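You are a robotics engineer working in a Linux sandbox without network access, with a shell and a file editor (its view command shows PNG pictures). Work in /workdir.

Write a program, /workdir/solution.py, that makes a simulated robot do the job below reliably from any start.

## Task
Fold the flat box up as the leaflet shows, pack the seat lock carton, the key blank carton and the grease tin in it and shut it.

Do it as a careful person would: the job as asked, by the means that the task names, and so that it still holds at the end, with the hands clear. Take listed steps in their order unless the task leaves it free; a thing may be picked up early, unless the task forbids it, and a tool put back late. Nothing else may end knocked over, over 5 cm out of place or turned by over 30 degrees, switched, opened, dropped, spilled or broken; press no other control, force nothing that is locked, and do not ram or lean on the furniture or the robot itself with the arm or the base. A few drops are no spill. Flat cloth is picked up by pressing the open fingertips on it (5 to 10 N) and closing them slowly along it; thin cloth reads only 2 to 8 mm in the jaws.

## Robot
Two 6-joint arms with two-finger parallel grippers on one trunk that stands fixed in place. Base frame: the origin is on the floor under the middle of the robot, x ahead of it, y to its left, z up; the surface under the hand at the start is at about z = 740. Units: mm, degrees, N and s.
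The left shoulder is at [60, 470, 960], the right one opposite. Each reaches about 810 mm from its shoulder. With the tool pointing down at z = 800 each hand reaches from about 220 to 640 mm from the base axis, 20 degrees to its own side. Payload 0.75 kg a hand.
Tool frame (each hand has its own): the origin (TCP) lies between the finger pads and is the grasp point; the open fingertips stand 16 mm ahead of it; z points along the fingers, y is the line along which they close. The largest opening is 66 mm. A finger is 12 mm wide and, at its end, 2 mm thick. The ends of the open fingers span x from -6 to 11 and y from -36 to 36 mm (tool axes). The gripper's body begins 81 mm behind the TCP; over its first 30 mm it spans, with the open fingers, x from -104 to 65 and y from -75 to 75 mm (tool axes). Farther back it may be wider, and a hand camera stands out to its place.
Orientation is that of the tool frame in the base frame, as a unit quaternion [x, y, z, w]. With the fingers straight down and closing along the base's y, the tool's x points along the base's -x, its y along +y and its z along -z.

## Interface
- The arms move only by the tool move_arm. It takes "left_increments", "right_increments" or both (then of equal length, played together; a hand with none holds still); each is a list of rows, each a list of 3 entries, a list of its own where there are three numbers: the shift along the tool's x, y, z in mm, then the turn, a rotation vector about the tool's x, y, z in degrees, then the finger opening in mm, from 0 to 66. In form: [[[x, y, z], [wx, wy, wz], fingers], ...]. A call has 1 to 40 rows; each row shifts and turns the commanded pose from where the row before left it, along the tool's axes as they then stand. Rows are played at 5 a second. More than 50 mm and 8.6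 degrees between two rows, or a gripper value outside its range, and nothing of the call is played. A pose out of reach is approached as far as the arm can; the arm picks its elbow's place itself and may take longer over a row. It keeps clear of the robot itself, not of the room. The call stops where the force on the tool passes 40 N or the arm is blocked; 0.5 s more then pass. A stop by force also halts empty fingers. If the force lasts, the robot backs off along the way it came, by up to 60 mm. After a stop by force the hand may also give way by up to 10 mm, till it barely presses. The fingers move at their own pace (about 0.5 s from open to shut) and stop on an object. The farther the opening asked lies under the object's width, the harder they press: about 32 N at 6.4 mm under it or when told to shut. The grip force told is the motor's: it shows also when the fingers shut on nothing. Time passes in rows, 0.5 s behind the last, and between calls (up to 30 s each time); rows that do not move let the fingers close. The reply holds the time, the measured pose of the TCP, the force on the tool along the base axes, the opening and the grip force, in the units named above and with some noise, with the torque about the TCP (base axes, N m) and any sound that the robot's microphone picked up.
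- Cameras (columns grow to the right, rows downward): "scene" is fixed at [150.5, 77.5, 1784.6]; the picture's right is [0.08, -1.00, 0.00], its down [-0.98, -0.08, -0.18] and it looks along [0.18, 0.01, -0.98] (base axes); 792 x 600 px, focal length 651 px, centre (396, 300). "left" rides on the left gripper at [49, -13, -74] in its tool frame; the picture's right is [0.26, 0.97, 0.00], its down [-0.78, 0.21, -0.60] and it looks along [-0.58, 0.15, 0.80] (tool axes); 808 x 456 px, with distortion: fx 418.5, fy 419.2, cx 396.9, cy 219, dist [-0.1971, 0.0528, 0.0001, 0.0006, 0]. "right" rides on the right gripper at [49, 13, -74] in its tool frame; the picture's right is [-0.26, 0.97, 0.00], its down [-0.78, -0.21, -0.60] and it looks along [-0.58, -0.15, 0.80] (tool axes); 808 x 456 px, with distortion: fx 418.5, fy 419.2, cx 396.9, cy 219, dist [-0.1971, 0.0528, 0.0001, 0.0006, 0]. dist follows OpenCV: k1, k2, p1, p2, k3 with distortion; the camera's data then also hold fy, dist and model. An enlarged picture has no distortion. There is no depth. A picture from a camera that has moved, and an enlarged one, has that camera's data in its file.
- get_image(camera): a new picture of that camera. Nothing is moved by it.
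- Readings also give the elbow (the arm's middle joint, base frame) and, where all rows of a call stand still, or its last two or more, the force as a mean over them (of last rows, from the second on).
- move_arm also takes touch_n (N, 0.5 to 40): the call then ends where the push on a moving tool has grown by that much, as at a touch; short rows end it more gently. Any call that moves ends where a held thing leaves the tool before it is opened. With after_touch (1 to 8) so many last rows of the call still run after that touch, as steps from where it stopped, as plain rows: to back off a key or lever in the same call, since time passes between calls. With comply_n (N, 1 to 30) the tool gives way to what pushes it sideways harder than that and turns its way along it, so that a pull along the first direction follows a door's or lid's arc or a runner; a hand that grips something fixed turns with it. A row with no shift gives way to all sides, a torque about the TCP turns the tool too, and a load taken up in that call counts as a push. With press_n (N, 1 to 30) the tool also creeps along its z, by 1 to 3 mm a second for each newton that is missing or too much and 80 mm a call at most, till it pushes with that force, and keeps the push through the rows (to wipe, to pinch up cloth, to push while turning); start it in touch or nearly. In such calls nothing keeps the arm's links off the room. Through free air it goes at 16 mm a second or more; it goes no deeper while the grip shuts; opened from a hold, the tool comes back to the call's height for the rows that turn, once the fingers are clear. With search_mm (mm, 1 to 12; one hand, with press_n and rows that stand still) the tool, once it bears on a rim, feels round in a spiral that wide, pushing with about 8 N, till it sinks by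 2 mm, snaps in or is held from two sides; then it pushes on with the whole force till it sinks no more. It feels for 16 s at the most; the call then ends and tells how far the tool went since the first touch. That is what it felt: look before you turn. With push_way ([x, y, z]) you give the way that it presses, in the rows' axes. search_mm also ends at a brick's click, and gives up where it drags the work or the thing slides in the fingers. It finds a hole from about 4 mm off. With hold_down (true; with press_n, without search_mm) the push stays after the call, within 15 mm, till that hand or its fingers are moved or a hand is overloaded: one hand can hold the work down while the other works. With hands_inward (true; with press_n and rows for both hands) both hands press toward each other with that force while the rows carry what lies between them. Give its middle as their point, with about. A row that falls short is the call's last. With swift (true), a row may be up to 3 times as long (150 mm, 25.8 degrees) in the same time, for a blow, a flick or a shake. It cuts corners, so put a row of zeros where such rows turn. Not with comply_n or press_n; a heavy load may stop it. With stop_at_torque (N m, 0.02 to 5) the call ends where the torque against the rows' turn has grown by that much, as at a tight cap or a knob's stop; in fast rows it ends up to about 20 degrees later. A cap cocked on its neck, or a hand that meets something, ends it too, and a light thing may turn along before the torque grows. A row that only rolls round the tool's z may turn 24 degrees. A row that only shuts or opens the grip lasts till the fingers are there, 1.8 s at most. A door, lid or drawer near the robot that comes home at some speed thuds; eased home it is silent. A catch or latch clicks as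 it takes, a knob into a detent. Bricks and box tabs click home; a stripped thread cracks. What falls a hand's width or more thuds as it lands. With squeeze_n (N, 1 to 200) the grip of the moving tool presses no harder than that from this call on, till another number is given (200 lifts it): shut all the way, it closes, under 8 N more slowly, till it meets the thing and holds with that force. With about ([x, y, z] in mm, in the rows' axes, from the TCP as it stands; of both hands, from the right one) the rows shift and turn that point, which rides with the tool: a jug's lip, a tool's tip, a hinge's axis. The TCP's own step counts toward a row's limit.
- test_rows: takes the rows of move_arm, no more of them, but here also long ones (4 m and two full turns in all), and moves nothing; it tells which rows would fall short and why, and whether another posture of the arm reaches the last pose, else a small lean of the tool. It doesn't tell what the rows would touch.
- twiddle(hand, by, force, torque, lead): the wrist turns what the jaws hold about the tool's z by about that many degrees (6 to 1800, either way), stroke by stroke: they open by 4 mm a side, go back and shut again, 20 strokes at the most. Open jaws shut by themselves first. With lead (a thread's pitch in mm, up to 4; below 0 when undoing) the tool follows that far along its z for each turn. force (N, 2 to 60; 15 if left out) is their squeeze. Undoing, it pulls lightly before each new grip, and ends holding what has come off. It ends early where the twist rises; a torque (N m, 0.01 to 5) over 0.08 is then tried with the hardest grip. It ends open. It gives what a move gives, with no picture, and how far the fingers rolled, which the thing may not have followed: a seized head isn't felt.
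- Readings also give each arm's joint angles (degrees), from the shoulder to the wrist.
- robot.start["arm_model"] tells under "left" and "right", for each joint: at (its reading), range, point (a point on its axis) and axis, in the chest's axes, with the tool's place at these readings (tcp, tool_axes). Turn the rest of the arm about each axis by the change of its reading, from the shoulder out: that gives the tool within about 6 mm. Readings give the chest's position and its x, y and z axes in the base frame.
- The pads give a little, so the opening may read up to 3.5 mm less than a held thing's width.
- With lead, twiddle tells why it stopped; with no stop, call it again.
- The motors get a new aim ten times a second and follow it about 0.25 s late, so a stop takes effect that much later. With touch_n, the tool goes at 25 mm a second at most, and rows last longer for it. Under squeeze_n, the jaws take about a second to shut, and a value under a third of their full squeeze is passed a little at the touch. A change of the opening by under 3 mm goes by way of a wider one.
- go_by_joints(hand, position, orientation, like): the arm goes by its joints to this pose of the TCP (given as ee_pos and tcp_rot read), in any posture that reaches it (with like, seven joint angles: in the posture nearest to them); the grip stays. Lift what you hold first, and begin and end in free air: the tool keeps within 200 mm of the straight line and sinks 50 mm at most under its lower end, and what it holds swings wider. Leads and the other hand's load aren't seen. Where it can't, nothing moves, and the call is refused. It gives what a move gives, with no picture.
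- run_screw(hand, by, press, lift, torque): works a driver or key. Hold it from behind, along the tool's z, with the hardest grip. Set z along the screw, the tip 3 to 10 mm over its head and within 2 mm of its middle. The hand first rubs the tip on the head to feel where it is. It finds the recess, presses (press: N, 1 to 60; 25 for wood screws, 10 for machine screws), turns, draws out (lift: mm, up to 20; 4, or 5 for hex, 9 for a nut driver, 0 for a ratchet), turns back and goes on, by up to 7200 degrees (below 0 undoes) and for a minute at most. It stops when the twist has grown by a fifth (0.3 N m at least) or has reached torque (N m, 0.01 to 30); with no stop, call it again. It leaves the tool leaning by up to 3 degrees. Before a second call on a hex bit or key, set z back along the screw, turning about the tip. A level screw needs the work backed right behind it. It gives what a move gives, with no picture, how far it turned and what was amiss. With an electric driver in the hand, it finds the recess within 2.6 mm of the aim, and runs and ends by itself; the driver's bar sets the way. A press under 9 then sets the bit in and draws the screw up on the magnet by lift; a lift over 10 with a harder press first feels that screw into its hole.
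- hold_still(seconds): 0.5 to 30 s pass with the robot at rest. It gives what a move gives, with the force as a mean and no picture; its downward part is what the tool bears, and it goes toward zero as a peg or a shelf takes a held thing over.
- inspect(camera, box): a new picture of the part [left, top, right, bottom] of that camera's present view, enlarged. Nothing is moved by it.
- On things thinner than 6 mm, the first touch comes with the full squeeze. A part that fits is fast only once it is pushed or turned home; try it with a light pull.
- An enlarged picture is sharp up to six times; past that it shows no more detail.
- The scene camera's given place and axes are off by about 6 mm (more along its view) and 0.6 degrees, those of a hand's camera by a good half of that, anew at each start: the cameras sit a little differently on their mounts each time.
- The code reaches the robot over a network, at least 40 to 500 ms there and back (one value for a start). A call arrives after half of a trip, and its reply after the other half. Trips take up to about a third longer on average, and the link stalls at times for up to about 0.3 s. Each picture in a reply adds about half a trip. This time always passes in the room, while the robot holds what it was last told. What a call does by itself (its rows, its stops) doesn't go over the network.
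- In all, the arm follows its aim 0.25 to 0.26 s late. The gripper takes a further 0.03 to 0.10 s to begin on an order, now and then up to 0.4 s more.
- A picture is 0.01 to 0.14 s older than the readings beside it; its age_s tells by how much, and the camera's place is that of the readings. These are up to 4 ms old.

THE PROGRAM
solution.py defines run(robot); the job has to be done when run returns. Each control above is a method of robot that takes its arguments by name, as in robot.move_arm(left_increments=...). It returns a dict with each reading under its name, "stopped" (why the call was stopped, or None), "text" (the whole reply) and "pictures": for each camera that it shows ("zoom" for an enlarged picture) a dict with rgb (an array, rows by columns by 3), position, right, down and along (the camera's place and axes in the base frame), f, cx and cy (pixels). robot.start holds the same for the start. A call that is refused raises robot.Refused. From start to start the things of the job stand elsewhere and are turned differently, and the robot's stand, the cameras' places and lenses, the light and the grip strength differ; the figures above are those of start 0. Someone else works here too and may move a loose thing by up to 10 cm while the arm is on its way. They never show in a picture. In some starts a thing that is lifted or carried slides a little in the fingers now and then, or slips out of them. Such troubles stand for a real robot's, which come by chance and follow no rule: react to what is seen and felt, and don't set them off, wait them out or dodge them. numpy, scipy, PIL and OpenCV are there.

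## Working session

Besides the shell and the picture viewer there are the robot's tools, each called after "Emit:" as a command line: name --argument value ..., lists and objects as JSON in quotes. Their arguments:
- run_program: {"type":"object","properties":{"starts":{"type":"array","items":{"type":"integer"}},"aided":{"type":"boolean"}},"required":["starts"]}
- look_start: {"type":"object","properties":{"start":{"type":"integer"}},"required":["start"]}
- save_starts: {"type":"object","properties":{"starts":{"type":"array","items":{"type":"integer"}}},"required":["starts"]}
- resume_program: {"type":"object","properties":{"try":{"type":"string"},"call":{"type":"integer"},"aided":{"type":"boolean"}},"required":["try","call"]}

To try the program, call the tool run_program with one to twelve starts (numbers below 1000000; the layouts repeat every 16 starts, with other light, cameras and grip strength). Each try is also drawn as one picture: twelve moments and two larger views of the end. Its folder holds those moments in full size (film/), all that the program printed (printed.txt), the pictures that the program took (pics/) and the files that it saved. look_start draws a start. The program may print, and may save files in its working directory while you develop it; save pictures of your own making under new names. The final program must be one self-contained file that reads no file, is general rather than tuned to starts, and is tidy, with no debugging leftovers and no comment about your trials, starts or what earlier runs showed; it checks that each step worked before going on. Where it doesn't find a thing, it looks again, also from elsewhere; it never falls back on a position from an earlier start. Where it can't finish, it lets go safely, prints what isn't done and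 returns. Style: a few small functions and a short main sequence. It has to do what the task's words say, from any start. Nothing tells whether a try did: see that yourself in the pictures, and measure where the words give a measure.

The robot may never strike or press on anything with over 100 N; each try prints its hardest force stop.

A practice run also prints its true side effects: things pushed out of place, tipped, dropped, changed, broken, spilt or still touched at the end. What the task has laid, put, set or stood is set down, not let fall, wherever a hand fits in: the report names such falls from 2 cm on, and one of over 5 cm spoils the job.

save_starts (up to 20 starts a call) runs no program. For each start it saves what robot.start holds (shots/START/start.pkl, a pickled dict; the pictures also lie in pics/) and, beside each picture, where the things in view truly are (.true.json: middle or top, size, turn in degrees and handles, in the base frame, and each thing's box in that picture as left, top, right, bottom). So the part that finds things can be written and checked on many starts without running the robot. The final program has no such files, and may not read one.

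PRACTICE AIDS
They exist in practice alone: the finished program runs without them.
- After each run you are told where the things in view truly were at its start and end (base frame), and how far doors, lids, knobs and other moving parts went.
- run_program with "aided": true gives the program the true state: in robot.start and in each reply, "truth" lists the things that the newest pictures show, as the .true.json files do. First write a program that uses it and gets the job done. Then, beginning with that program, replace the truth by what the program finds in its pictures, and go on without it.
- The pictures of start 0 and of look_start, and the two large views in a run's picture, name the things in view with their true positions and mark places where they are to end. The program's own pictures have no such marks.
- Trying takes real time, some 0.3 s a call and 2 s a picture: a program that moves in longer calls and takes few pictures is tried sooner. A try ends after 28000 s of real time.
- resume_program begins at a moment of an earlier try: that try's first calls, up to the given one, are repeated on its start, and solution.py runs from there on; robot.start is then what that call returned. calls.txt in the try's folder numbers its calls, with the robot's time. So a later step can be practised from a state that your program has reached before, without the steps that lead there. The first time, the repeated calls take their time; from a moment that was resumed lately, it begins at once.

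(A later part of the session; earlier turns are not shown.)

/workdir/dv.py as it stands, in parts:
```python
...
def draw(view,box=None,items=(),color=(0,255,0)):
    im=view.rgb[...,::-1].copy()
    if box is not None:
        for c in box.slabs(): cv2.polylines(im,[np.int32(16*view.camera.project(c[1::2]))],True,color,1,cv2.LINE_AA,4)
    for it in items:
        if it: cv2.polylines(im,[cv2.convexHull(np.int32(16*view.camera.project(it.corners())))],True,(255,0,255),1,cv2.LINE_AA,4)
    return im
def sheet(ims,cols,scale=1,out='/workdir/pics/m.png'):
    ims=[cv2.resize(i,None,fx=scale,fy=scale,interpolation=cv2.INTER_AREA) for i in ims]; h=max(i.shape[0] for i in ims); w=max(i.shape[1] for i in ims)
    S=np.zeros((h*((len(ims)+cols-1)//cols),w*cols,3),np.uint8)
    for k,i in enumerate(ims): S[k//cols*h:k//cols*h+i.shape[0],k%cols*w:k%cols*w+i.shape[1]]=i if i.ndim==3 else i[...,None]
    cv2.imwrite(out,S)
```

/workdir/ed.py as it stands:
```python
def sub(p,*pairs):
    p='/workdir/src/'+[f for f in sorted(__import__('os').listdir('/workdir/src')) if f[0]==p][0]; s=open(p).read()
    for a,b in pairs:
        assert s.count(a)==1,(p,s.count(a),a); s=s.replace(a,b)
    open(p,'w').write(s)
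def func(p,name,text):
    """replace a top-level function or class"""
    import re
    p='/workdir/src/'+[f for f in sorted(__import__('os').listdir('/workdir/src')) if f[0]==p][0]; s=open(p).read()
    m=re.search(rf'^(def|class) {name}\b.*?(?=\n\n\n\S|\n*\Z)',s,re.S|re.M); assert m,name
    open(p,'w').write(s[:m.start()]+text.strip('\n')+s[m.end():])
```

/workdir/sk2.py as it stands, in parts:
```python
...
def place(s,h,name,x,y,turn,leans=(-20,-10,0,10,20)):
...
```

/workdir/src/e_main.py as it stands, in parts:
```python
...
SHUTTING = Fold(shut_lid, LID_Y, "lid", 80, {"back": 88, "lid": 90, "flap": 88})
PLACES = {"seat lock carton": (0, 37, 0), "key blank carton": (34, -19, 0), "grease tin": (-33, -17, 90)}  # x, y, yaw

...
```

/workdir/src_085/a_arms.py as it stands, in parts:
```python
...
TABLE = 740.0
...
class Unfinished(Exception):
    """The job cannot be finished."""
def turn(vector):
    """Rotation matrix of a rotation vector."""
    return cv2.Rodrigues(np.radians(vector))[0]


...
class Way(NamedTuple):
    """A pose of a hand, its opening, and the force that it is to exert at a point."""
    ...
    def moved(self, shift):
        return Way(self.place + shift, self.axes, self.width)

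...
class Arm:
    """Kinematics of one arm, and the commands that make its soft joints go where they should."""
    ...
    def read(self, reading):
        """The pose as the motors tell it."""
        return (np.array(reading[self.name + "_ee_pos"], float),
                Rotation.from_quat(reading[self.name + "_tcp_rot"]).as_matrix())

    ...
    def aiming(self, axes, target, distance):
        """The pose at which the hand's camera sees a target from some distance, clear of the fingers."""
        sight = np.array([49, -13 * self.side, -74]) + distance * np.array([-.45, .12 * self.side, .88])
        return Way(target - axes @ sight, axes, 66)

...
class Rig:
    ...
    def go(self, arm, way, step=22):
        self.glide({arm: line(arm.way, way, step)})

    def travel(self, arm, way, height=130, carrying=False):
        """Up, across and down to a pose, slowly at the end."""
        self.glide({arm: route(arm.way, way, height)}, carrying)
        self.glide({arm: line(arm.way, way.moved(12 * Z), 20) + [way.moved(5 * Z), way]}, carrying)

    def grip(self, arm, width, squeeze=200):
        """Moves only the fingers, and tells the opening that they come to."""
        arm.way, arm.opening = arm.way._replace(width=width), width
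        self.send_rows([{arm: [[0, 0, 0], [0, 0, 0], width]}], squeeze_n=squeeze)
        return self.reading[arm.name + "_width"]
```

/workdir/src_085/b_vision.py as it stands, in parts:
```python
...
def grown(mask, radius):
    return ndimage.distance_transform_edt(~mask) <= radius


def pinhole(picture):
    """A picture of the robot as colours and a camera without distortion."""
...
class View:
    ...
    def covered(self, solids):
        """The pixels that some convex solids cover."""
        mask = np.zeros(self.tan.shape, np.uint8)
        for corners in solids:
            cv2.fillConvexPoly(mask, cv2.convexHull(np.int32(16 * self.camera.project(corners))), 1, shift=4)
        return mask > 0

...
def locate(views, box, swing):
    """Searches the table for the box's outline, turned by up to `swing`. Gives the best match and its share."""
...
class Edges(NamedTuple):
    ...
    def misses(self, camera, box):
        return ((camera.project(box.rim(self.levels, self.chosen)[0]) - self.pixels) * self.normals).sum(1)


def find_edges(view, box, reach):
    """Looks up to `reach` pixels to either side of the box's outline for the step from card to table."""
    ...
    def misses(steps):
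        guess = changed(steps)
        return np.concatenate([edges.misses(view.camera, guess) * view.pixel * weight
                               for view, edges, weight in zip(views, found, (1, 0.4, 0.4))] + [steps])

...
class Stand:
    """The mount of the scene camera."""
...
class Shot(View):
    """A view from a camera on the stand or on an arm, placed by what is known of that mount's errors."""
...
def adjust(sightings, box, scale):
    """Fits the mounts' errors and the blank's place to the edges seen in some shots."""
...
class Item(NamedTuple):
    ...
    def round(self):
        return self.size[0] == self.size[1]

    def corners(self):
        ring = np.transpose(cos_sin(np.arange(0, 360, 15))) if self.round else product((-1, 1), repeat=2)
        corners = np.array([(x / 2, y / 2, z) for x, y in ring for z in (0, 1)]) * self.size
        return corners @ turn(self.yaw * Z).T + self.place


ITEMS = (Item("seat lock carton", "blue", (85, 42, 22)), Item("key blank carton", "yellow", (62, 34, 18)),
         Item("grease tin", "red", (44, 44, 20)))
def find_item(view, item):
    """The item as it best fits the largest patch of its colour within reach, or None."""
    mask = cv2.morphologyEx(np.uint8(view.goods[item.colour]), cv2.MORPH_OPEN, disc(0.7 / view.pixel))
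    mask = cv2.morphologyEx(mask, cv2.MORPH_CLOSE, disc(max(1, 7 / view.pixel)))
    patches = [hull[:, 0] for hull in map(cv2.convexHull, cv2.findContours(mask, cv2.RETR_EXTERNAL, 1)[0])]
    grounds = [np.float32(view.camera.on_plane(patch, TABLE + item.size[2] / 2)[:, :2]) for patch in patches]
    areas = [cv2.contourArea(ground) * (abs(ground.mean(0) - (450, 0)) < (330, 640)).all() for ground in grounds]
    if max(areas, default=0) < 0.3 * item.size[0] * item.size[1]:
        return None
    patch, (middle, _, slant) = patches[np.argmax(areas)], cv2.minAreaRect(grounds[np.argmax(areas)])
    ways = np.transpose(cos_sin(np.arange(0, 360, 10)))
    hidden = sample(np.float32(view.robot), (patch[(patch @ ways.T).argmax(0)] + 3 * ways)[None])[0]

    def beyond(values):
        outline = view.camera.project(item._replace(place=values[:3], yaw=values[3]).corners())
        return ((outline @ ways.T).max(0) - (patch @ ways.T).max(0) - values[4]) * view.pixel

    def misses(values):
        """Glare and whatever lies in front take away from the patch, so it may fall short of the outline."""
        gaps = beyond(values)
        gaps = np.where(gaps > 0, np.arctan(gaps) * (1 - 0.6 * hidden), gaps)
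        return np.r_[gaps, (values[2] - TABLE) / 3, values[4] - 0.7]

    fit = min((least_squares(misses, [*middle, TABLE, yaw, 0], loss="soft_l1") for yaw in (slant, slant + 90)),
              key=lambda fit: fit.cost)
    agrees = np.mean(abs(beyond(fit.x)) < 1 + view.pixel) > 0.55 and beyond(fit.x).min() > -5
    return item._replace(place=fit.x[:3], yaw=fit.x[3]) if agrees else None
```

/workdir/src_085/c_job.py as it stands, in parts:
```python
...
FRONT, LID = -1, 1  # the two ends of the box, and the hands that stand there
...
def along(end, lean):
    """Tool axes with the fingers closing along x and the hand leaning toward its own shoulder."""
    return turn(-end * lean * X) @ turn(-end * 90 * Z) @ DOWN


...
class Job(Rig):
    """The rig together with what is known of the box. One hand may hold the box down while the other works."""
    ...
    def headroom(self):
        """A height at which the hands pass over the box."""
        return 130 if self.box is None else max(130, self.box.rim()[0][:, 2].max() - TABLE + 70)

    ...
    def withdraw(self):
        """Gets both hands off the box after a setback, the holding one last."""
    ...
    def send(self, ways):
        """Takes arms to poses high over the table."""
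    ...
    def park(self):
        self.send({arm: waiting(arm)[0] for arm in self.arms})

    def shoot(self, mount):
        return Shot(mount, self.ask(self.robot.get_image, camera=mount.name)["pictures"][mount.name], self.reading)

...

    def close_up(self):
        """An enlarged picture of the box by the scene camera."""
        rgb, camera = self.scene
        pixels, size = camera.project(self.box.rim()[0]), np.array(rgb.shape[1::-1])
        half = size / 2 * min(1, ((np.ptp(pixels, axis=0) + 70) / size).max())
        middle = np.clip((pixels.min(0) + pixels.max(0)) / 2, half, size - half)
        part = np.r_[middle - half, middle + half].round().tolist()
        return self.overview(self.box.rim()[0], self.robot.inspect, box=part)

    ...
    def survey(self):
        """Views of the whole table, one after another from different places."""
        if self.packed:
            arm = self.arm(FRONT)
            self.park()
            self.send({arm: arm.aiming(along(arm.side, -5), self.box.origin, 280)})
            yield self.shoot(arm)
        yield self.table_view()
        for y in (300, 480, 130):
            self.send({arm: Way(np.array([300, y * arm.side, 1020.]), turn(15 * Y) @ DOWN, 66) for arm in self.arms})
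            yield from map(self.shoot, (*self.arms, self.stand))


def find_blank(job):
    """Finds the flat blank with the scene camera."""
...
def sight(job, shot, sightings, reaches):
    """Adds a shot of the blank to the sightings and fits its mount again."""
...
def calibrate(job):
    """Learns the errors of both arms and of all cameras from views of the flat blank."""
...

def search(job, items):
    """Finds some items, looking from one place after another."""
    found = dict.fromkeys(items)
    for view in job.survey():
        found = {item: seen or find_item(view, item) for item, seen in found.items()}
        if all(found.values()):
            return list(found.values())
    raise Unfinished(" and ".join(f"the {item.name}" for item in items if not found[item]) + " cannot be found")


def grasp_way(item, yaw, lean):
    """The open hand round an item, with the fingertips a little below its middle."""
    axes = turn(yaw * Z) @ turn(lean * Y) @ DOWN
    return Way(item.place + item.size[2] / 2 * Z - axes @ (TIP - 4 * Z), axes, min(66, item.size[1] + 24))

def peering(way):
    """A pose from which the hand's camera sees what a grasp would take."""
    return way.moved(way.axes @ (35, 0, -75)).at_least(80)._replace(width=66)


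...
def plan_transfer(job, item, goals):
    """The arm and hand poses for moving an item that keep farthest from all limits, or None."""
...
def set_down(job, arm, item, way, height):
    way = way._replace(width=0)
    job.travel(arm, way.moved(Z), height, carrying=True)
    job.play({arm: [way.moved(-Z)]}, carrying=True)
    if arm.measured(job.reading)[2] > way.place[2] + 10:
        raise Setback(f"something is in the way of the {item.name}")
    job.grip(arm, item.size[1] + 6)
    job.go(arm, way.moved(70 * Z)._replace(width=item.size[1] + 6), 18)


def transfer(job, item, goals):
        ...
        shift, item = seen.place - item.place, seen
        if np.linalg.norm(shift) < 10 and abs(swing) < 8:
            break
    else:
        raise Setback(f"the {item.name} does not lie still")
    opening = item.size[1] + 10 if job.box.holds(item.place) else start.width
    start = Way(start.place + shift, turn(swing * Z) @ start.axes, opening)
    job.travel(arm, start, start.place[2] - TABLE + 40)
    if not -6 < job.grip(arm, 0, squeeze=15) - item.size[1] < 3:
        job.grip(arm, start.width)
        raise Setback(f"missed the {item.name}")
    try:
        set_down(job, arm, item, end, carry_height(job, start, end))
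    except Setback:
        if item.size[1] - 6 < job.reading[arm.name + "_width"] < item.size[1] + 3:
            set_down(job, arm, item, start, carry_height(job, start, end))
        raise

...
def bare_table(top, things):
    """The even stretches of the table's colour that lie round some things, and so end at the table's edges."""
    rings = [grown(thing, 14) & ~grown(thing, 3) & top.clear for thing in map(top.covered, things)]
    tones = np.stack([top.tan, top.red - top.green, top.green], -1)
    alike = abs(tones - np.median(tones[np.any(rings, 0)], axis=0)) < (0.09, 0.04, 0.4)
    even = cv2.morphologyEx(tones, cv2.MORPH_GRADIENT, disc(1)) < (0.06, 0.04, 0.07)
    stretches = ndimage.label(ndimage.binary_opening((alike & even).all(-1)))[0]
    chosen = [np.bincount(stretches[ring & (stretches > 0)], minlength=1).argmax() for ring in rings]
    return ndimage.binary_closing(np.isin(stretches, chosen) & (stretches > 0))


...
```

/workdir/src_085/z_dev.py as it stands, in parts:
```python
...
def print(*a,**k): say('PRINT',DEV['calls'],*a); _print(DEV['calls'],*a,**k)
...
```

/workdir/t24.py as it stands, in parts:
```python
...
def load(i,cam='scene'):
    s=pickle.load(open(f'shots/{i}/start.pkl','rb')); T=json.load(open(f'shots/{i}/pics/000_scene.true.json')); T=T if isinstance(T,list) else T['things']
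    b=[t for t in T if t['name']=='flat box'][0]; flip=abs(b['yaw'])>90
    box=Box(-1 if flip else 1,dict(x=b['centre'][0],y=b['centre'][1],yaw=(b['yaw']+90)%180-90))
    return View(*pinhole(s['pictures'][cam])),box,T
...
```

```bash
cd /workdir; ls runs/085_start209 runs/085_start209/film; tail -45 runs/085_start209/calls.txt | cut -c1-170
```

```text
runs/085_start209:
calls.txt
film
film.png
pics
printed.txt
solution.py

runs/085_start209/film:
00_0s.png
01_49s.png
02_99s.png
03_139s.png
04_194s.png
05_300s.png
06_420s.png
07_606s.png
08_681s.png
09_807s.png
10_913s.png
11_928s.png
438 849.2 s move_arm
439 852.4 s move_arm
440 854.4 s move_arm
441 855.6 s move_arm
442 857.0 s move_arm
443 858.4 s move_arm
444 860.0 s move_arm
445 864.6 s move_arm
446 864.9 s inspect
447 865.4 s get_image
448 865.9 s get_image
449 869.6 s move_arm
450 869.9 s get_image
451 873.2 s move_arm
452 873.5 s inspect
453 874.0 s get_image
454 874.4 s get_image
455 877.8 s move_arm
456 879.8 s move_arm
457 880.1 s get_image
458 881.7 s move_arm
459 883.3 s move_arm
460 885.9 s move_arm
461 891.3 s move_arm
462 893.2 s move_arm
463 894.3 s move_arm
464 895.5 s move_arm
465 897.2 s move_arm
466 903.0 s move_arm
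467 907.4 s move_arm
468 907.7 s get_image
469 912.4 s move_arm
470 912.7 s get_image
471 917.3 s move_arm
472 917.6 s get_image
473 918.1 s get_image
474 918.6 s get_image
475 921.2 s move_arm
476 921.5 s get_image
477 922.0 s get_image
478 922.5 s get_image
479 926.3 s move_arm
480 926.6 s get_image
481 927.1 s get_image
482 927.6 s get_image
```

View /workdir/runs/085_start207/film.png

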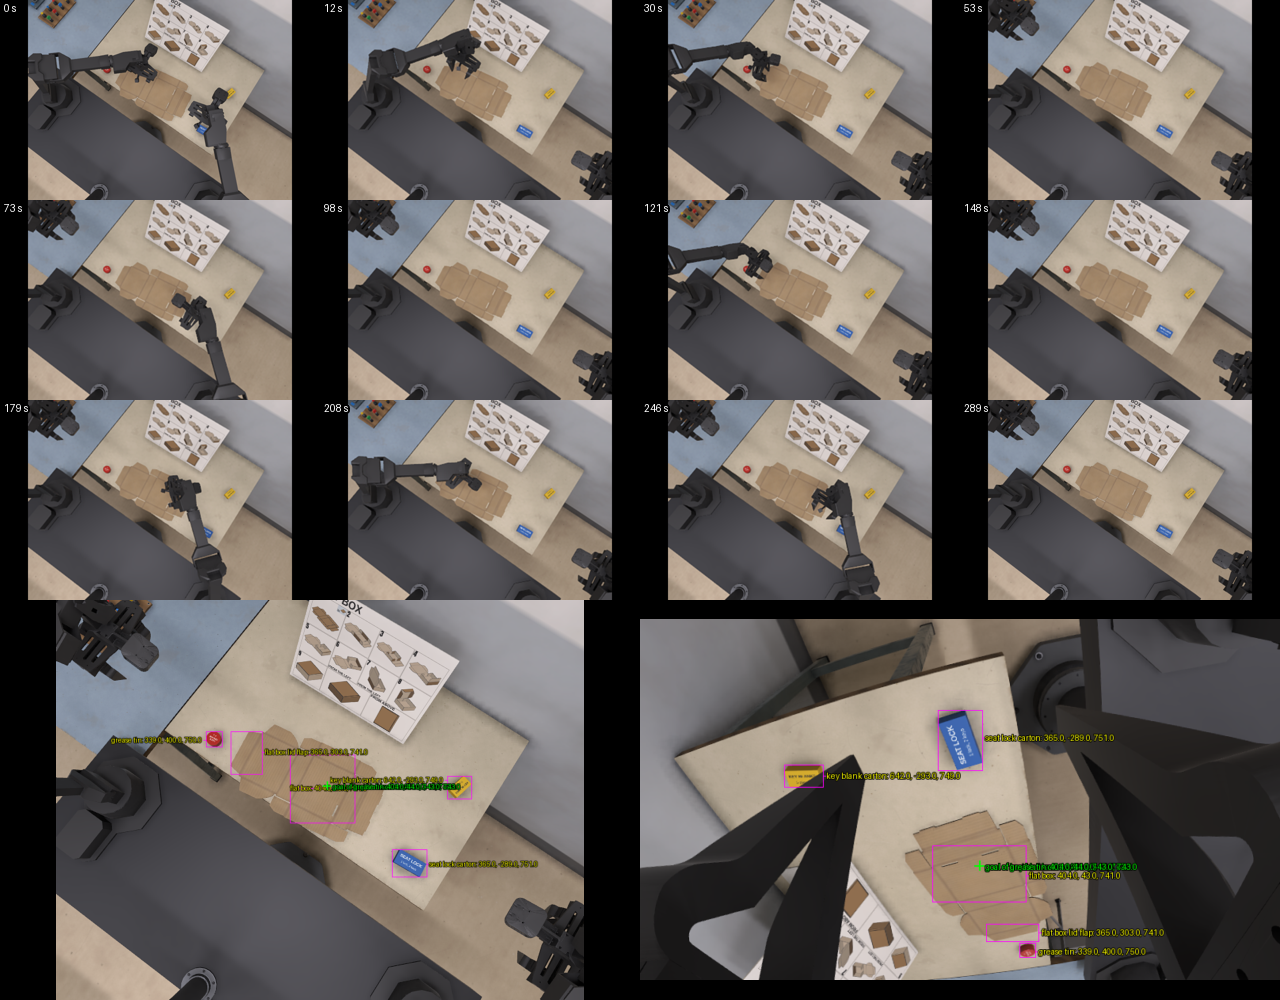

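```bash
cd /workdir; ls runs/085_start207/pics | grep png | head -32 | tr '\n' ' '; cat runs/085_start207/pics/$(ls runs/085_start207/pics | grep left.json | sed -n 2p) | tr -d ' \n' | cut -c1-900; echo; ls runs/085_start209/pics | grep png | tail -22 | tr '\n' ' '
```

```text
000_left.png 000_right.png 000_scene.png 005_scene.png 006_zoom.png 009_left.png 011_left.png 014_left.png 016_left.png 019_left.png 021_left.png 024_left.png 026_left.png 029_left.png 031_left.png 034_left.png 038_right.png 041_right.png 043_right.png 046_right.png 048_right.png 051_right.png 053_right.png 056_right.png 058_right.png 061_right.png 063_right.png 066_zoom.png 067_scene.png 068_zoom.png 071_left.png 073_left.png {"position":[366.0,136.8,1120.2],"right":[-0.2335,0.9665,0.1063],"down":[0.9542,0.2067,0.2162],"along":[0.187,0.152,-0.9705],"f":418.5,"cx":396.9,"cy":219.0,"fy":419.2,"dist":[-0.1971,0.0528,0.0001,0.0006,0],"model":"radial","age_s":0.03}

476_right.png 480_zoom.png 481_left.png 494_zoom.png 495_left.png 496_right.png 498_scene.png 500_zoom.png 501_left.png 502_right.png 505_right.png 516_right.png 518_scene.png 520_left.png 521_right.png 522_scene.png 524_left.png 525_right.png 526_scene.png 528_left.png 529_right.png 530_scene.png 
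```

```bash
cd /workdir; cat > fr.py <<'EOF'
# replay helpers for runs of the final build (pictures + json only)
exec(open('dv.py').read())
_S=pickle.load(open('shots/0/start.pkl','rb'))
def _mount(n):
    p=_S['pictures'][n]; P=np.array(_S[n+'_ee_pos'],float); A=Rotation.from_quat(_S[n+'_tcp_rot']).as_matrix()
    C=Rotation.from_matrix(np.stack([p[k] for k in ('right','down','along')],1)).as_matrix(); return A.T@(np.array(p['position'])-P),A.T@C
MOUNT={n:_mount(n) for n in ('left','right')}
def fpics(run):
    d=sorted(glob.glob(f'runs/{run}*'),key=len)[0]; out=[]
    for f in sorted(glob.glob(d+'/pics/*.png'),key=lambda f:int(os.path.basename(f).split('_')[0])):
        n,cam=os.path.basename(f)[:-4].split('_'); out.append((int(n),cam,f))
    return out
def fpic(f):
    j=f[:-4]+'.json'; j=j if os.path.exists(j) else os.path.dirname(f)+'/000_scene.json'
    return dict(json.load(open(j)),rgb=cv2.imread(f)[...,::-1].copy())
def freading(cam,p):
    if cam not in MOUNT: return {}
    t,R=MOUNT[cam]; A=Rotation.from_matrix(np.stack([p[k] for k in ('right','down','along')],1)).as_matrix()@R.T
    return {cam+'_ee_pos':np.array(p['position'])-A@t,cam+'_tcp_rot':Rotation.from_matrix(A).as_quat(),cam+'_width':66}
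def fjob(run):
    P=fpics(run); job=Job.__new__(Job); job.stand=Stand(); rd={}
    for n,cam,f in P[:3]: rd.update(freading(cam,fpic(f)))
    job.arms=[Arm(n,rd) for n in ('left','right')]; job.scene=pinhole(fpic([f for n,c,f in P if c=='scene'][0])); job.locked=set(); job.packed=set(); job.holder=None
    return job,P[3:]
def fshot(job,cam,f):
    p=fpic(f); return Shot({a.name:a for a in job.arms}.get(cam,job.stand),p,freading(cam,p))
def fcal(run,verbose=True):
    job,P=fjob(run); it=iter(P)
    job.survey=lambda:(fshot(job,*x[1:]) for x in it); job.close_up=lambda:fshot(job,*next(it)[1:])
    find_blank(job)
    if verbose: print('blank',job.box.lid,job.box.state)
    S={}; sight(job,job.close_up(),S,(16,8,4))
    for n,cam,f in it:
        sh=fshot(job,cam,f)
        if cam=='zoom': last=(cam,f); break
        sight(job,sh,S,(16,8,4))
    for _ in range(2):
        S={s:find_edges(s,job.box,4) for s in S}; job.box=adjust(S,job.box,1)
    sh=fshot(job,*last); S[sh]=find_edges(sh,job.box,4)
    if verbose:
        print(job.box.state); print([(s.mount.name[0],len(e.chosen),int((abs(e.misses(s.camera,job.box))<1.5).sum())) for s,e in S.items()])
        for m in (job.stand,*job.arms): print(m.name,m.error.round(1))
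    return job,S,list(it)
EOF
cat > t27.py <<'EOF'
exec(open('fr.py').read())
job,S,_=fcal('085_start207'); L=list(S)
ims=[]
for s in (L[0],L[1],L[4],L[13]):
    im=draw(s,job.box)
    for p in S[s].pixels: cv2.circle(im,tuple(np.int32(p)),2,(0,0,255),-1)
    ims.append(im)
sheet(ims,2,0.9)
EOF
python3 t27.py
```

```text
blank 1 {'x': np.float64(390.0), 'y': np.float64(52.0), 'yaw': np.float64(9.0)}
{'x': np.float64(411.0979238872198), 'y': np.float64(40.1781834430901), 'yaw': np.float64(8.455137244420236)}
[('s', 247, 241), ('l', 41, 31), ('l', 47, 40), ('l', 35, 27), ('l', 40, 36), ('l', 56, 46), ('l', 57, 49), ('l', 45, 40), ('l', 26, 22), ('l', 20, 17), ('l', 27, 20), ('l', 46, 40), ('r', 105, 105), ('r', 171, 171), ('r', 186, 185), ('r', 152, 152), ('r', 145, 145), ('r', 217, 217), ('r', 137, 137), ('r', 132, 132), ('r', 92, 92), ('r', 84, 84), ('r', 179, 174), ('s', 248, 240)]
scene [ 1.9 -1.4  3.3 -0.6 -1.   0.4]
left [ 0.5  0.1 -0.2 -1.6  0.1 -2.6  1.  -0.5 -2.5 -0.2 -0.1  0.   0.2  4.   5.4 -0.1 -0.2 -0.1]
right [ 0.4 -0.1  0.  -2.3 -2.2 -2.  -4.1  2.6 -1.5 -0.  -0.1  0.   3.2  0.6 -3.2  0.3  0.  -0.1]
```

View /workdir/pics/m.png

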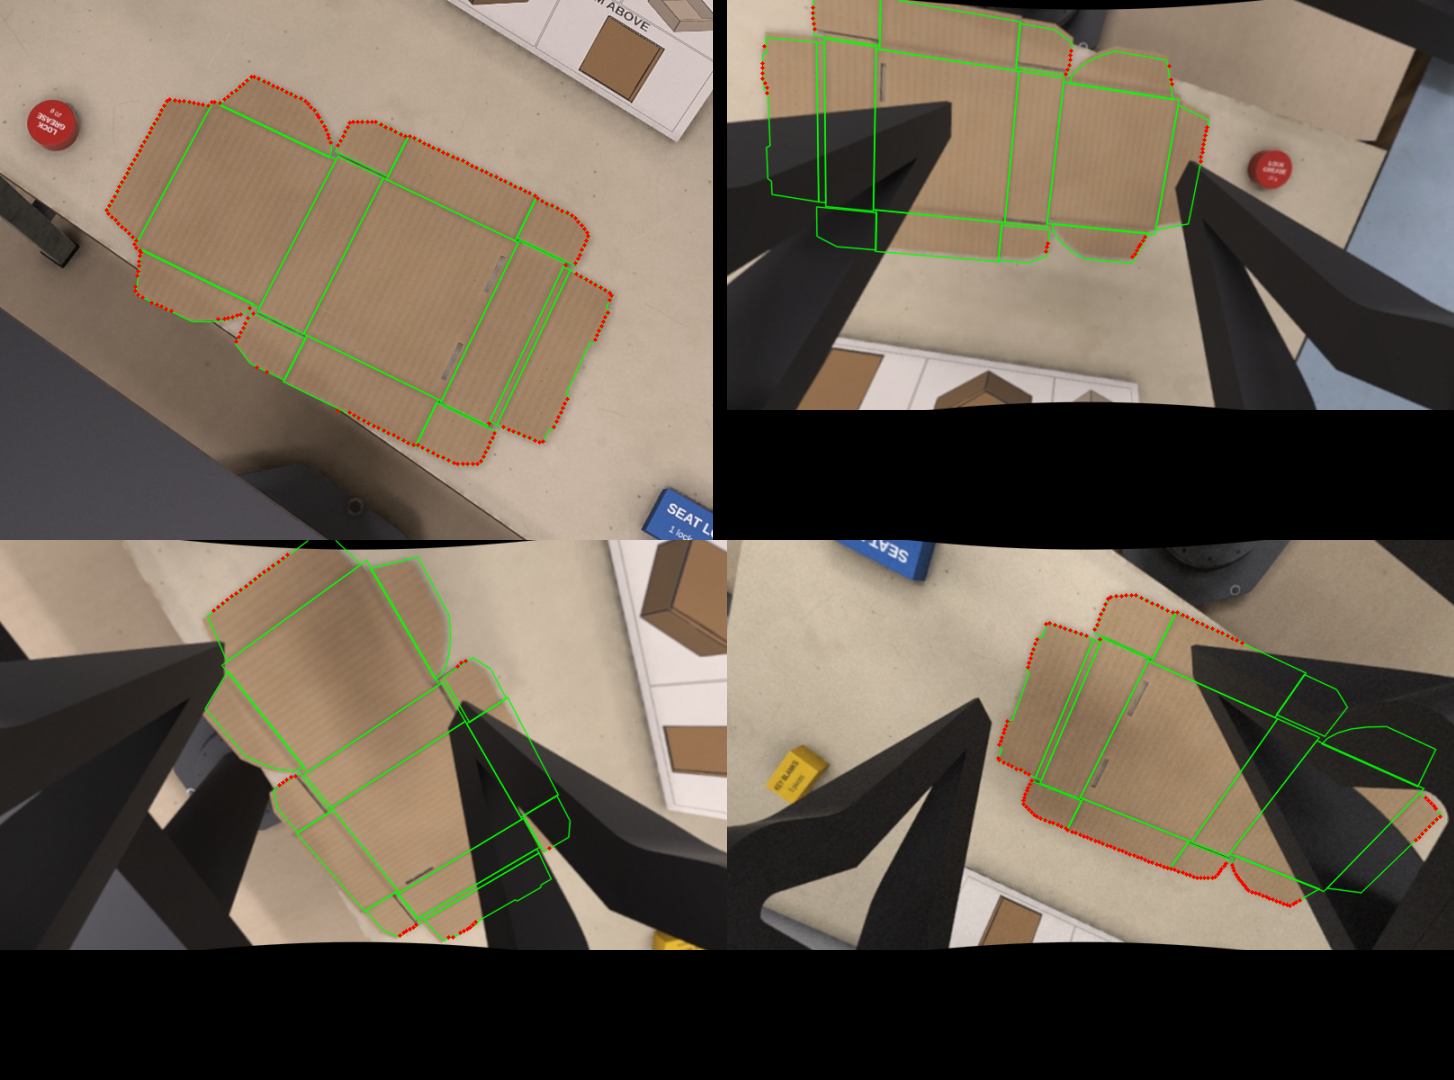

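```bash
cd /workdir; cat > t27.py <<'EOF'
exec(open('fr.py').read())
np.set_printoptions(precision=2,suppress=True,linewidth=220)
job,P=fjob('085_start207'); it=iter(P)
job.survey=lambda:(fshot(job,*x[1:]) for x in it); find_blank(job)
S={}; sight(job,fshot(job,*next(it)[1:]),S,(16,8,4)); print(job.box.state)
ims=[]
for k in range(3):
    sh=fshot(job,*next(it)[1:]); o=locate([sh],job.box,9)[0]; print('outline',o.state)
    e=find_edges(sh,o,16); im=draw(sh,o)
    for p in e.pixels: cv2.circle(im,tuple(np.int32(p)),2,(0,0,255),-1)
    if k==0:
        print(sh.tan[275:305,360]); print(sh.clear[275:305,360]*1); print(sh.tan[265,440:480]); tan=np.uint8(np.clip(sh.tan*300,0,255))
    sight(job,sh,S,(16,8,4)); print(job.arms[0].error.round(1),len(S[sh].chosen))
    if k<2: ims.append(im)
sheet(ims+[tan,np.uint8(sh.clear*255)],2,0.9)
EOF
python3 t27.py
```

```text
{'x': np.float64(402.79713647649766), 'y': np.float64(45.620326887907105), 'yaw': np.float64(7.979274395811065)}
outline {'x': np.float64(406.79713647649766), 'y': np.float64(37.620326887907105), 'yaw': np.float64(4.979274395811065)}
[0.22 0.22 0.22 0.22 0.21 0.21 0.21 0.21 0.21 0.21 0.21 0.21 0.21 0.21 0.21 0.21 0.22 0.22 0.22 0.21 0.22 0.22 0.22 0.22 0.22 0.22 0.22 0.23 0.23 0.23]
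[1 1 1 1 1 1 1 1 1 1 1 1 1 1 1 1 1 1 1 1 1 1 1 1 1 1 1 1 1 1]
[0.43 0.44 0.43 0.43 0.43 0.43 0.43 0.43 0.43 0.43 0.43 0.43 0.43 0.43 0.44 0.43 0.43 0.43 0.43 0.43 0.43 0.42 0.39 0.35 0.29 0.25 0.23 0.21 0.21 0.21 0.21 0.21 0.2  0.2  0.2  0.2  0.2  0.2  0.2  0.2 ]
[ 0.8 -0.   0.6 -0.6 -0.5 -1.1 -1.8  0.8 -0.9 -0.   0.   0.1  0.5  0.4  0.7  0.   0.  -0. ] 162
outline {'x': np.float64(396.64762339280963), 'y': np.float64(47.114224174461235), 'yaw': np.float64(7.80442088314662)}
[ 0.2  0.5 -0.9 -1.6  0.2 -2.6 -0.1  1.9 -3.2  0.   0.   0.   1.1  3.4  2.5 -0.2 -0.  -0.1] 166
outline {'x': np.float64(403.11406766332664), 'y': np.float64(40.280581605374884), 'yaw': np.float64(8.043527598969423)}
[-0.1  0.5 -0.6 -1.6 -0.1 -2.9  0.2  2.6 -1.8 -0.   0.1 -0.   0.9  2.7  2.2 -0.2 -0.  -0.1] 153
```

View /workdir/pics/m.png

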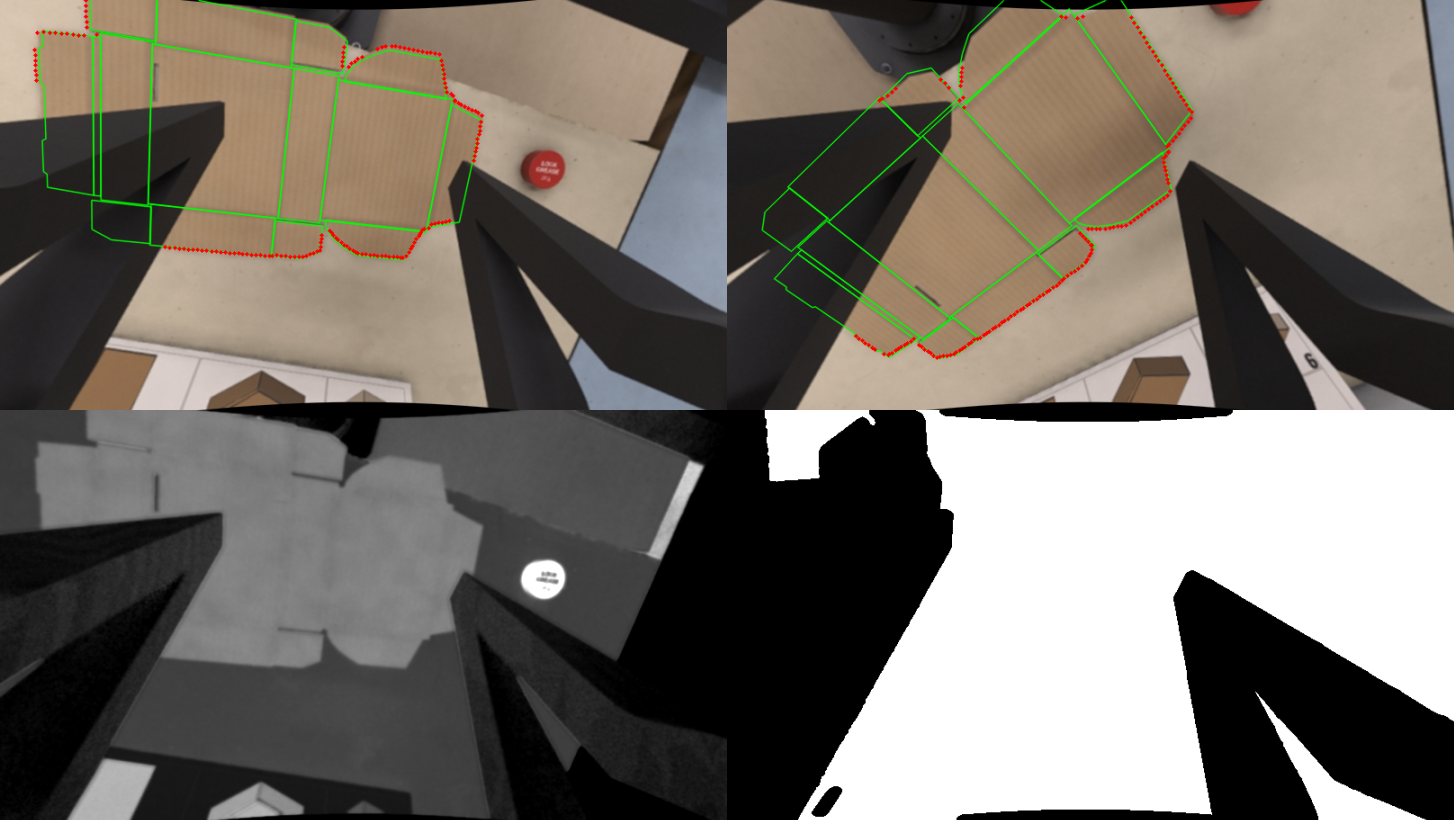

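```bash
cd /workdir; cat > e.py <<'EOF'
from ed import *
sub('c',('''        for _ in range(2):
            sightings = {shot: find_edges(shot, job.box, 4) for shot in sightings}
            job.box = adjust(sightings, job.box, 1)
''','''        for scale in (10, 1, 1):
            job.box = adjust(sightings, job.box, scale)
            sightings = {shot: find_edges(shot, job.box, 4) for shot in sightings}
'''))
EOF
PYTHONPATH=. python3 e.py
python3 - <<'EOF'
s=open('/workdir/fr.py').read()
s=s.replace('''    for _ in range(2):
        S={s:find_edges(s,job.box,4) for s in S}; job.box=adjust(S,job.box,1)
''','''    for scale in (10,1,1):
        job.box=adjust(S,job.box,scale); S={s:find_edges(s,job.box,4) for s in S}
''')
open('/workdir/fr.py','w').write(s)
EOF
cat > t27.py <<'EOF'
exec(open('fr.py').read())
fcal('085_start207')
P=dict((n,f) for n,c,f in fpics('085_start209'))
sheet([cv2.imread(P[n]) for n in (498,505,516,518)]+[cv2.imread('runs/085_start209/film/10_913s.png'),cv2.imread(P[529])],3,0.75)
EOF
python3 t27.py
```

```text
blank 1 {'x': np.float64(390.0), 'y': np.float64(52.0), 'yaw': np.float64(9.0)}
{'x': np.float64(408.1813044892498), 'y': np.float64(40.82903594545412), 'yaw': np.float64(8.674383552563231)}
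[('s', 246, 240), ('l', 160, 160), ('l', 167, 166), ('l', 157, 157), ('l', 158, 158), ('l', 166, 163), ('l', 221, 220), ('l', 158, 151), ('l', 111, 109), ('l', 109, 107), ('l', 100, 100), ('l', 188, 188), ('r', 105, 105), ('r', 171, 171), ('r', 186, 185), ('r', 152, 152), ('r', 146, 145), ('r', 217, 217), ('r', 137, 137), ('r', 132, 132), ('r', 91, 91), ('r', 84, 84), ('r', 179, 174), ('s', 248, 239)]
scene [ 1.4 -1.3  3.8 -0.6 -0.9  0.6]
left [ 0.5  0.2 -0.1 -1.7 -0.1 -2.8  2.8  0.1  0.2 -0.1 -0.2  0.   0.   3.3  6.2 -0.1 -0.2 -0.1]
right [ 0.6 -0.1  0.  -2.3 -2.2 -2.  -5.   1.9 -1.5 -0.  -0.1  0.   3.2  0.6 -3.2  0.3  0.  -0.1]
```

View /workdir/pics/m.png

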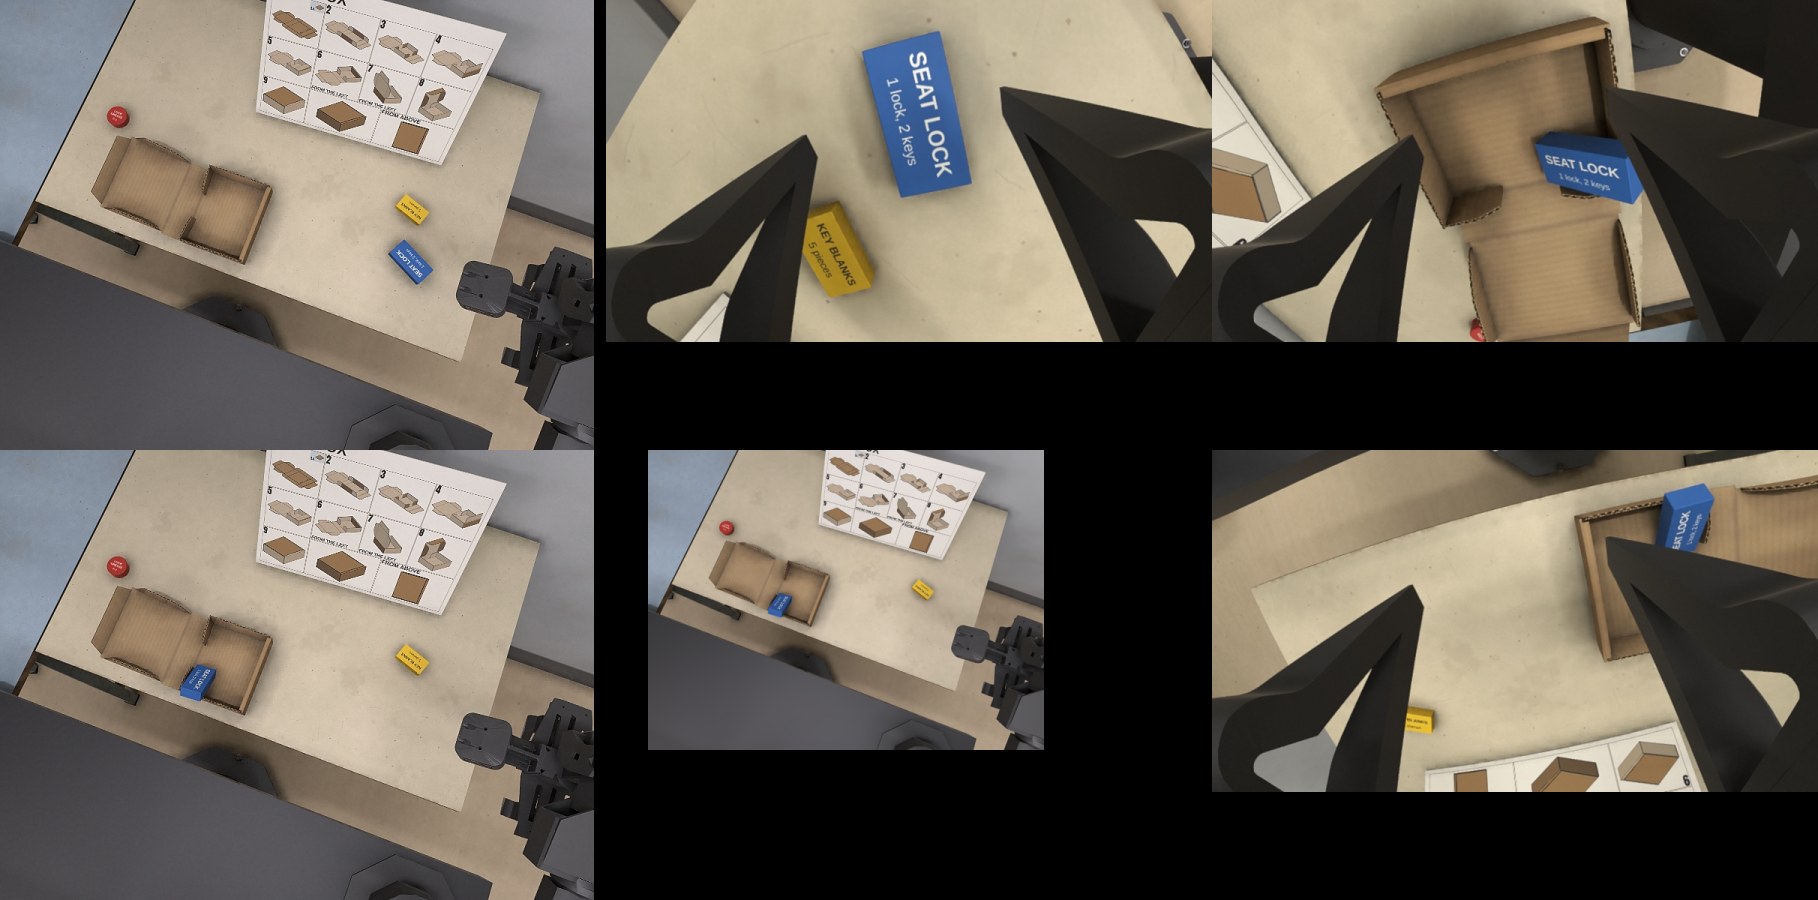

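```bash
cd /workdir; for s in 200 201 206 211; do echo == $s; ls runs/085_start$s/pics | grep png | awk -F_ '{printf "%s ", $0}' | sed 's/.png//g' | tr ' ' '\n' | awk -F_ '{printf "%s%s ", $1, substr($2,1,1)}' | cut -c1-1500 | rev | cut -c1-420 | rev; echo; done
```

```text
== 200

== 201

== 206

== 211
bash: rev: command not found
bash: rev: command not found
bash: rev: command not found
bash: rev: command not found
bash: rev: command not found
bash: rev: command not found
bash: rev: command not found
bash: rev: command not found
```

```bash
cd /workdir; cat > t28.py <<'EOF'
exec(open('fr.py').read())
run=sys.argv[1]; job,S,rest=fcal(run,False); print(job.box.state)
for n,cam,f in rest[-int(sys.argv[2]):]:
    if cam=='zoom': continue
    sh=fshot(job,cam,f); print(n,cam,sh.camera.place.round(),' '.join(f"{i.name[:3]}{i.place.round()}{i.yaw%180:.0f}" for i in (find_item(sh,it) for it in ITEMS) if i))
EOF
python3 t28.py 085_start201 62 2>&1 | sed 's/  */ /g'
```

```text
{'x': np.float64(443.7627148228159), 'y': np.float64(-121.7604787427611), 'yaw': np.float64(12.339227192896775)}
493 left [287. 360. 995.] sea[ 486. -378. 739.]178 key[ 387. -382. 739.]65
494 right [ 283. -360. 991.] 
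496 scene [ 216. -82. 1762.] sea[ 485. -370. 740.]179 key[ 387. -377. 740.]64 gre[406. 343. 740.]126
499 left [287. 360. 995.] sea[ 486. -377. 739.]179 key[ 387. -380. 739.]65
500 right [ 283. -357. 992.] 
503 right [ 507. -387. 926.] sea[ 484. -369. 737.]179 key[ 386. -376. 738.]64
511 scene [ 216. -82. 1762.] sea[ 541. -302. 740.]180 key[ 386. -377. 740.]64 gre[406. 343. 740.]32
514 left [289. 360. 994.] sea[ 543. -309. 739.]178 key[ 387. -380. 739.]64
515 right [ 283. -357. 993.] sea[ 546. -300. 736.]179
518 right [ 563. -319. 925.] sea[ 541. -301. 737.]179 key[ 384. -377. 739.]62
529 right [ 353. -107. 989.] sea[391. 36. 739.]1
531 scene [ 216. -82. 1762.] sea[392. 33. 739.]0 key[ 386. -377. 740.]65 gre[406. 343. 740.]32
534 left [287. 360. 994.] key[ 387. -381. 739.]64
535 right [ 286. -356. 994.] sea[393. 42. 739.]3
538 right [ 329. -467. 890.] key[ 388. -375. 738.]65
549 right [ 351. -106. 991.] sea[391. 38. 740.]3 key[421. -22. 741.]0 gre[116. 403. 741.]151
552 left [287. 362. 994.] key[423. -32. 741.]1
553 right [ 284. -357. 994.] sea[393. 46. 740.]9
556 right [ 351. -110. 990.] sea[391. 38. 740.]4 key[421. -22. 743.]0
559 scene [ 216. -82. 1762.] sea[391. 35. 739.]2 key[421. -23. 740.]179 gre[406. 343. 740.]114
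561 left [ 269. 289. 1103.] gre[406. 343. 740.]155
562 right [ 274. -284. 1101.] 
563 scene [ 216. -82. 1762.] sea[391. 35. 739.]2 key[421. -22. 740.]180 gre[406. 343. 740.]35
565 left [ 269. 469. 1104.] 
566 right [ 272. -464. 1101.] 
567 scene [ 216. -82. 1762.] sea[391. 35. 739.]2 key[421. -22. 740.]180 gre[406. 343. 740.]128
569 left [ 268. 118. 1104.] 
570 right [ 272. -113. 1101.] 
571 scene [ 216. -82. 1762.] sea[391. 35. 739.]2 key[422. -23. 740.]180
574 right [ 353. -111. 988.] sea[391. 38. 740.]3 key[421. -22. 742.]180
576 scene [ 216. -82. 1762.] sea[391. 35. 739.]2 key[421. -22. 740.]179 gre[406. 343. 740.]156
579 left [288. 360. 996.] key[423. -33. 741.]1
580 right [ 288. -355. 994.] sea[392. 44. 740.]5
583 left [420. 289. 920.] gre[405. 343. 740.]141
596 right [ 354. -109. 991.] sea[390. 38. 739.]3 key[432. -24. 741.]177
598 scene [ 216. -82. 1762.] sea[390. 35. 739.]2 key[432. -24. 740.]177 gre[356. -23. 740.]25
601 left [290. 360. 994.] key[432. -32. 741.]176 gre[356. -33. 741.]159
602 right [ 282. -357. 995.] sea[392. 45. 740.]8 key[437. -5. 739.]18
605 right [327. -0. 891.] key[432. -24. 741.]177
616 right [ 344. -110. 988.] sea[390. 34. 739.]3 gre[355. -23. 740.]132
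618 scene [ 216. -82. 1762.] sea[390. 32. 739.]2 key[418. -26. 740.]0 gre[356. -25. 740.]25
621 left [289. 360. 995.] key[420. -39. 741.]179 gre[356. -36. 741.]119
622 right [ 282. -357. 996.] sea[393. 43. 740.]8
625 right [ 348. -110. 993.] sea[390. 34. 739.]3 key[418. -26. 742.]0 gre[355. -24. 741.]125
628 left [286. 360. 993.] key[420. -40. 741.]180 gre[356. -36. 741.]119
629 right [ 286. -357. 992.] sea[392. 41. 740.]5 gre[357. -18. 741.]172
638 left [285. 360. 991.] sea[398. -91. 738.]5 key[ 428. -155. 741.]168 gre[ 365. -166. 741.]107
639 right [ 285. -357. 995.] sea[397. -70. 740.]3 gre[ 363. -128. 740.]123
644 left [285. 360. 991.] sea[398. -90. 739.]5 key[ 428. -155. 740.]169 gre[ 365. -166. 740.]7
666 left [286. 362. 994.] 
667 right [ 282. -359. 993.] 
```

```bash
cd /workdir; cat > e.py <<'EOF'
from ed import *
sub('c',('''        if self.packed:
            arm = self.arm(FRONT)
            self.park()
            self.send({arm: arm.aiming(along(arm.side, -5), self.box.origin, 280)})
            yield self.shoot(arm)
''',''),
('''    def close_up(self):''','''    def inside_view(self):
        arm = self.arm(FRONT)
        self.park()
        self.send({arm: arm.aiming(along(arm.side, -5), self.box.origin, 280)})
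        return self.shoot(arm)

    def close_up(self):'''),
('''    if not -6 < job.grip(arm, 0, squeeze=15) - item.size[1] < 3:
''','''    held = -6 < job.grip(arm, 0, squeeze=15) - item.size[1] < 3
    if not held or off_centre(job.shoot(arm), item, np.cross(start.axes[:, 1], Z)) > 10:
'''),
('''    job.grip(arm, item.size[1] + 6)
    job.go(arm, way.moved(70 * Z)._replace(width=item.size[1] + 6), 18)
''','''    job.grip(arm, item.size[1] + 5)
    job.go(arm, way.moved(70 * Z)._replace(width=item.size[1] + 5), 18)
'''))
func('c','search','''def search(job, items):
    """Finds some items: those packed by a look into the box, the others from one place after another."""
    found, views = dict.fromkeys(items), job.survey()
    packed = [item for item in items if item.name in job.packed]
    if packed:
        view = job.inside_view()
        found |= {item: find_item(view, item) for item in packed}
    while not all(found.values()):
        view = next(views, None)
        if not view:
            raise Unfinished(" and ".join(f"the {item.name}" for item in items if not found[item]) + " cannot be found")
        found = {item: seen or find_item(view, item) for item, seen in found.items()}
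    return list(found.values())
''')
sub('b',('''(abs(ground.mean(0) - (450, 0)) < (330, 640)).all()''','''(abs(ground.mean(0) - (490, 0)) < (300, 640)).all()'''),
('''    return item._replace(place=fit.x[:3], yaw=fit.x[3]) if agrees else None
''','''    return item._replace(place=fit.x[:3], yaw=fit.x[3]) if agrees else None


def off_centre(view, item, direction):
    """How far along a direction an item in the fingers lies from where it is thought to be."""
    def overlap(shift):
        expected = view.covered([item.corners() + shift * direction]) & ~view.robot
        return (expected & view.goods[item.colour]).sum() / (1 + (expected | view.goods[item.colour]).sum())

    return abs(max(range(-60, 61, 2), key=overlap))
'''))
sub('e',('"key blank carton": (34, -19, 0), "grease tin": (-33, -17, 90)','"key blank carton": (37, -19, 0), "grease tin": (-30, -17, 90)'))
sub('c',('''    rings = [grown(thing, 14) & ~grown(thing, 3) & top.clear for thing in map(top.covered, things)]
''','''    rings = [grown(thing, 14) & ~grown(thing, 3) & top.clear for thing in map(top.covered, things)]
    if not np.any(rings):
        return rings[0]
'''))
EOF
PYTHONPATH=. python3 e.py; cat > x5.py <<'EOF'

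def experiment(robot):
    job=Job(robot); calibrate(job)
    for item in ITEMS:
        out=[]
        for off in (0,0,14,-14,30,-30)[:4 if item.round else 6]:
            try:
                item,=search(job,[ITEMS[[i.name for i in ITEMS].index(item.name)]]) if not out or out[-1]=='X' else (item,)
                plan=plan_transfer(job,item,[item]); arm,start,end=plan
                job.travel(arm,peering(start),job.headroom()); seen=find_item(job.shoot(arm),item)
                swing=0 if item.round else (seen.yaw-item.yaw+90)%180-90
                start=Way(start.place+seen.place-item.place,turn(swing*Z)@start.axes,start.width); item=seen
                d=np.cross(start.axes[:,1],Z); off*=0.6 if item.round else 1
                start=start.moved(off*d); job.travel(arm,start,start.place[2]-TABLE+40)
                w=job.grip(arm,0,squeeze=15); v=job.shoot(arm)
                out.append(f"{off:.0f}:{off_centre(v,item._replace(place=item.place+off*d),d)}(w{w:.0f})")
                job.grip(arm,start.width); job.go(arm,start.moved(60*Z))
            except Exception as e:
                out+=[repr(e)[:40],'X']; job.withdraw()
        _print(item.name,' '.join(out))
EOF
./build dev exp=x5.py
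```

```text
(no output)
```

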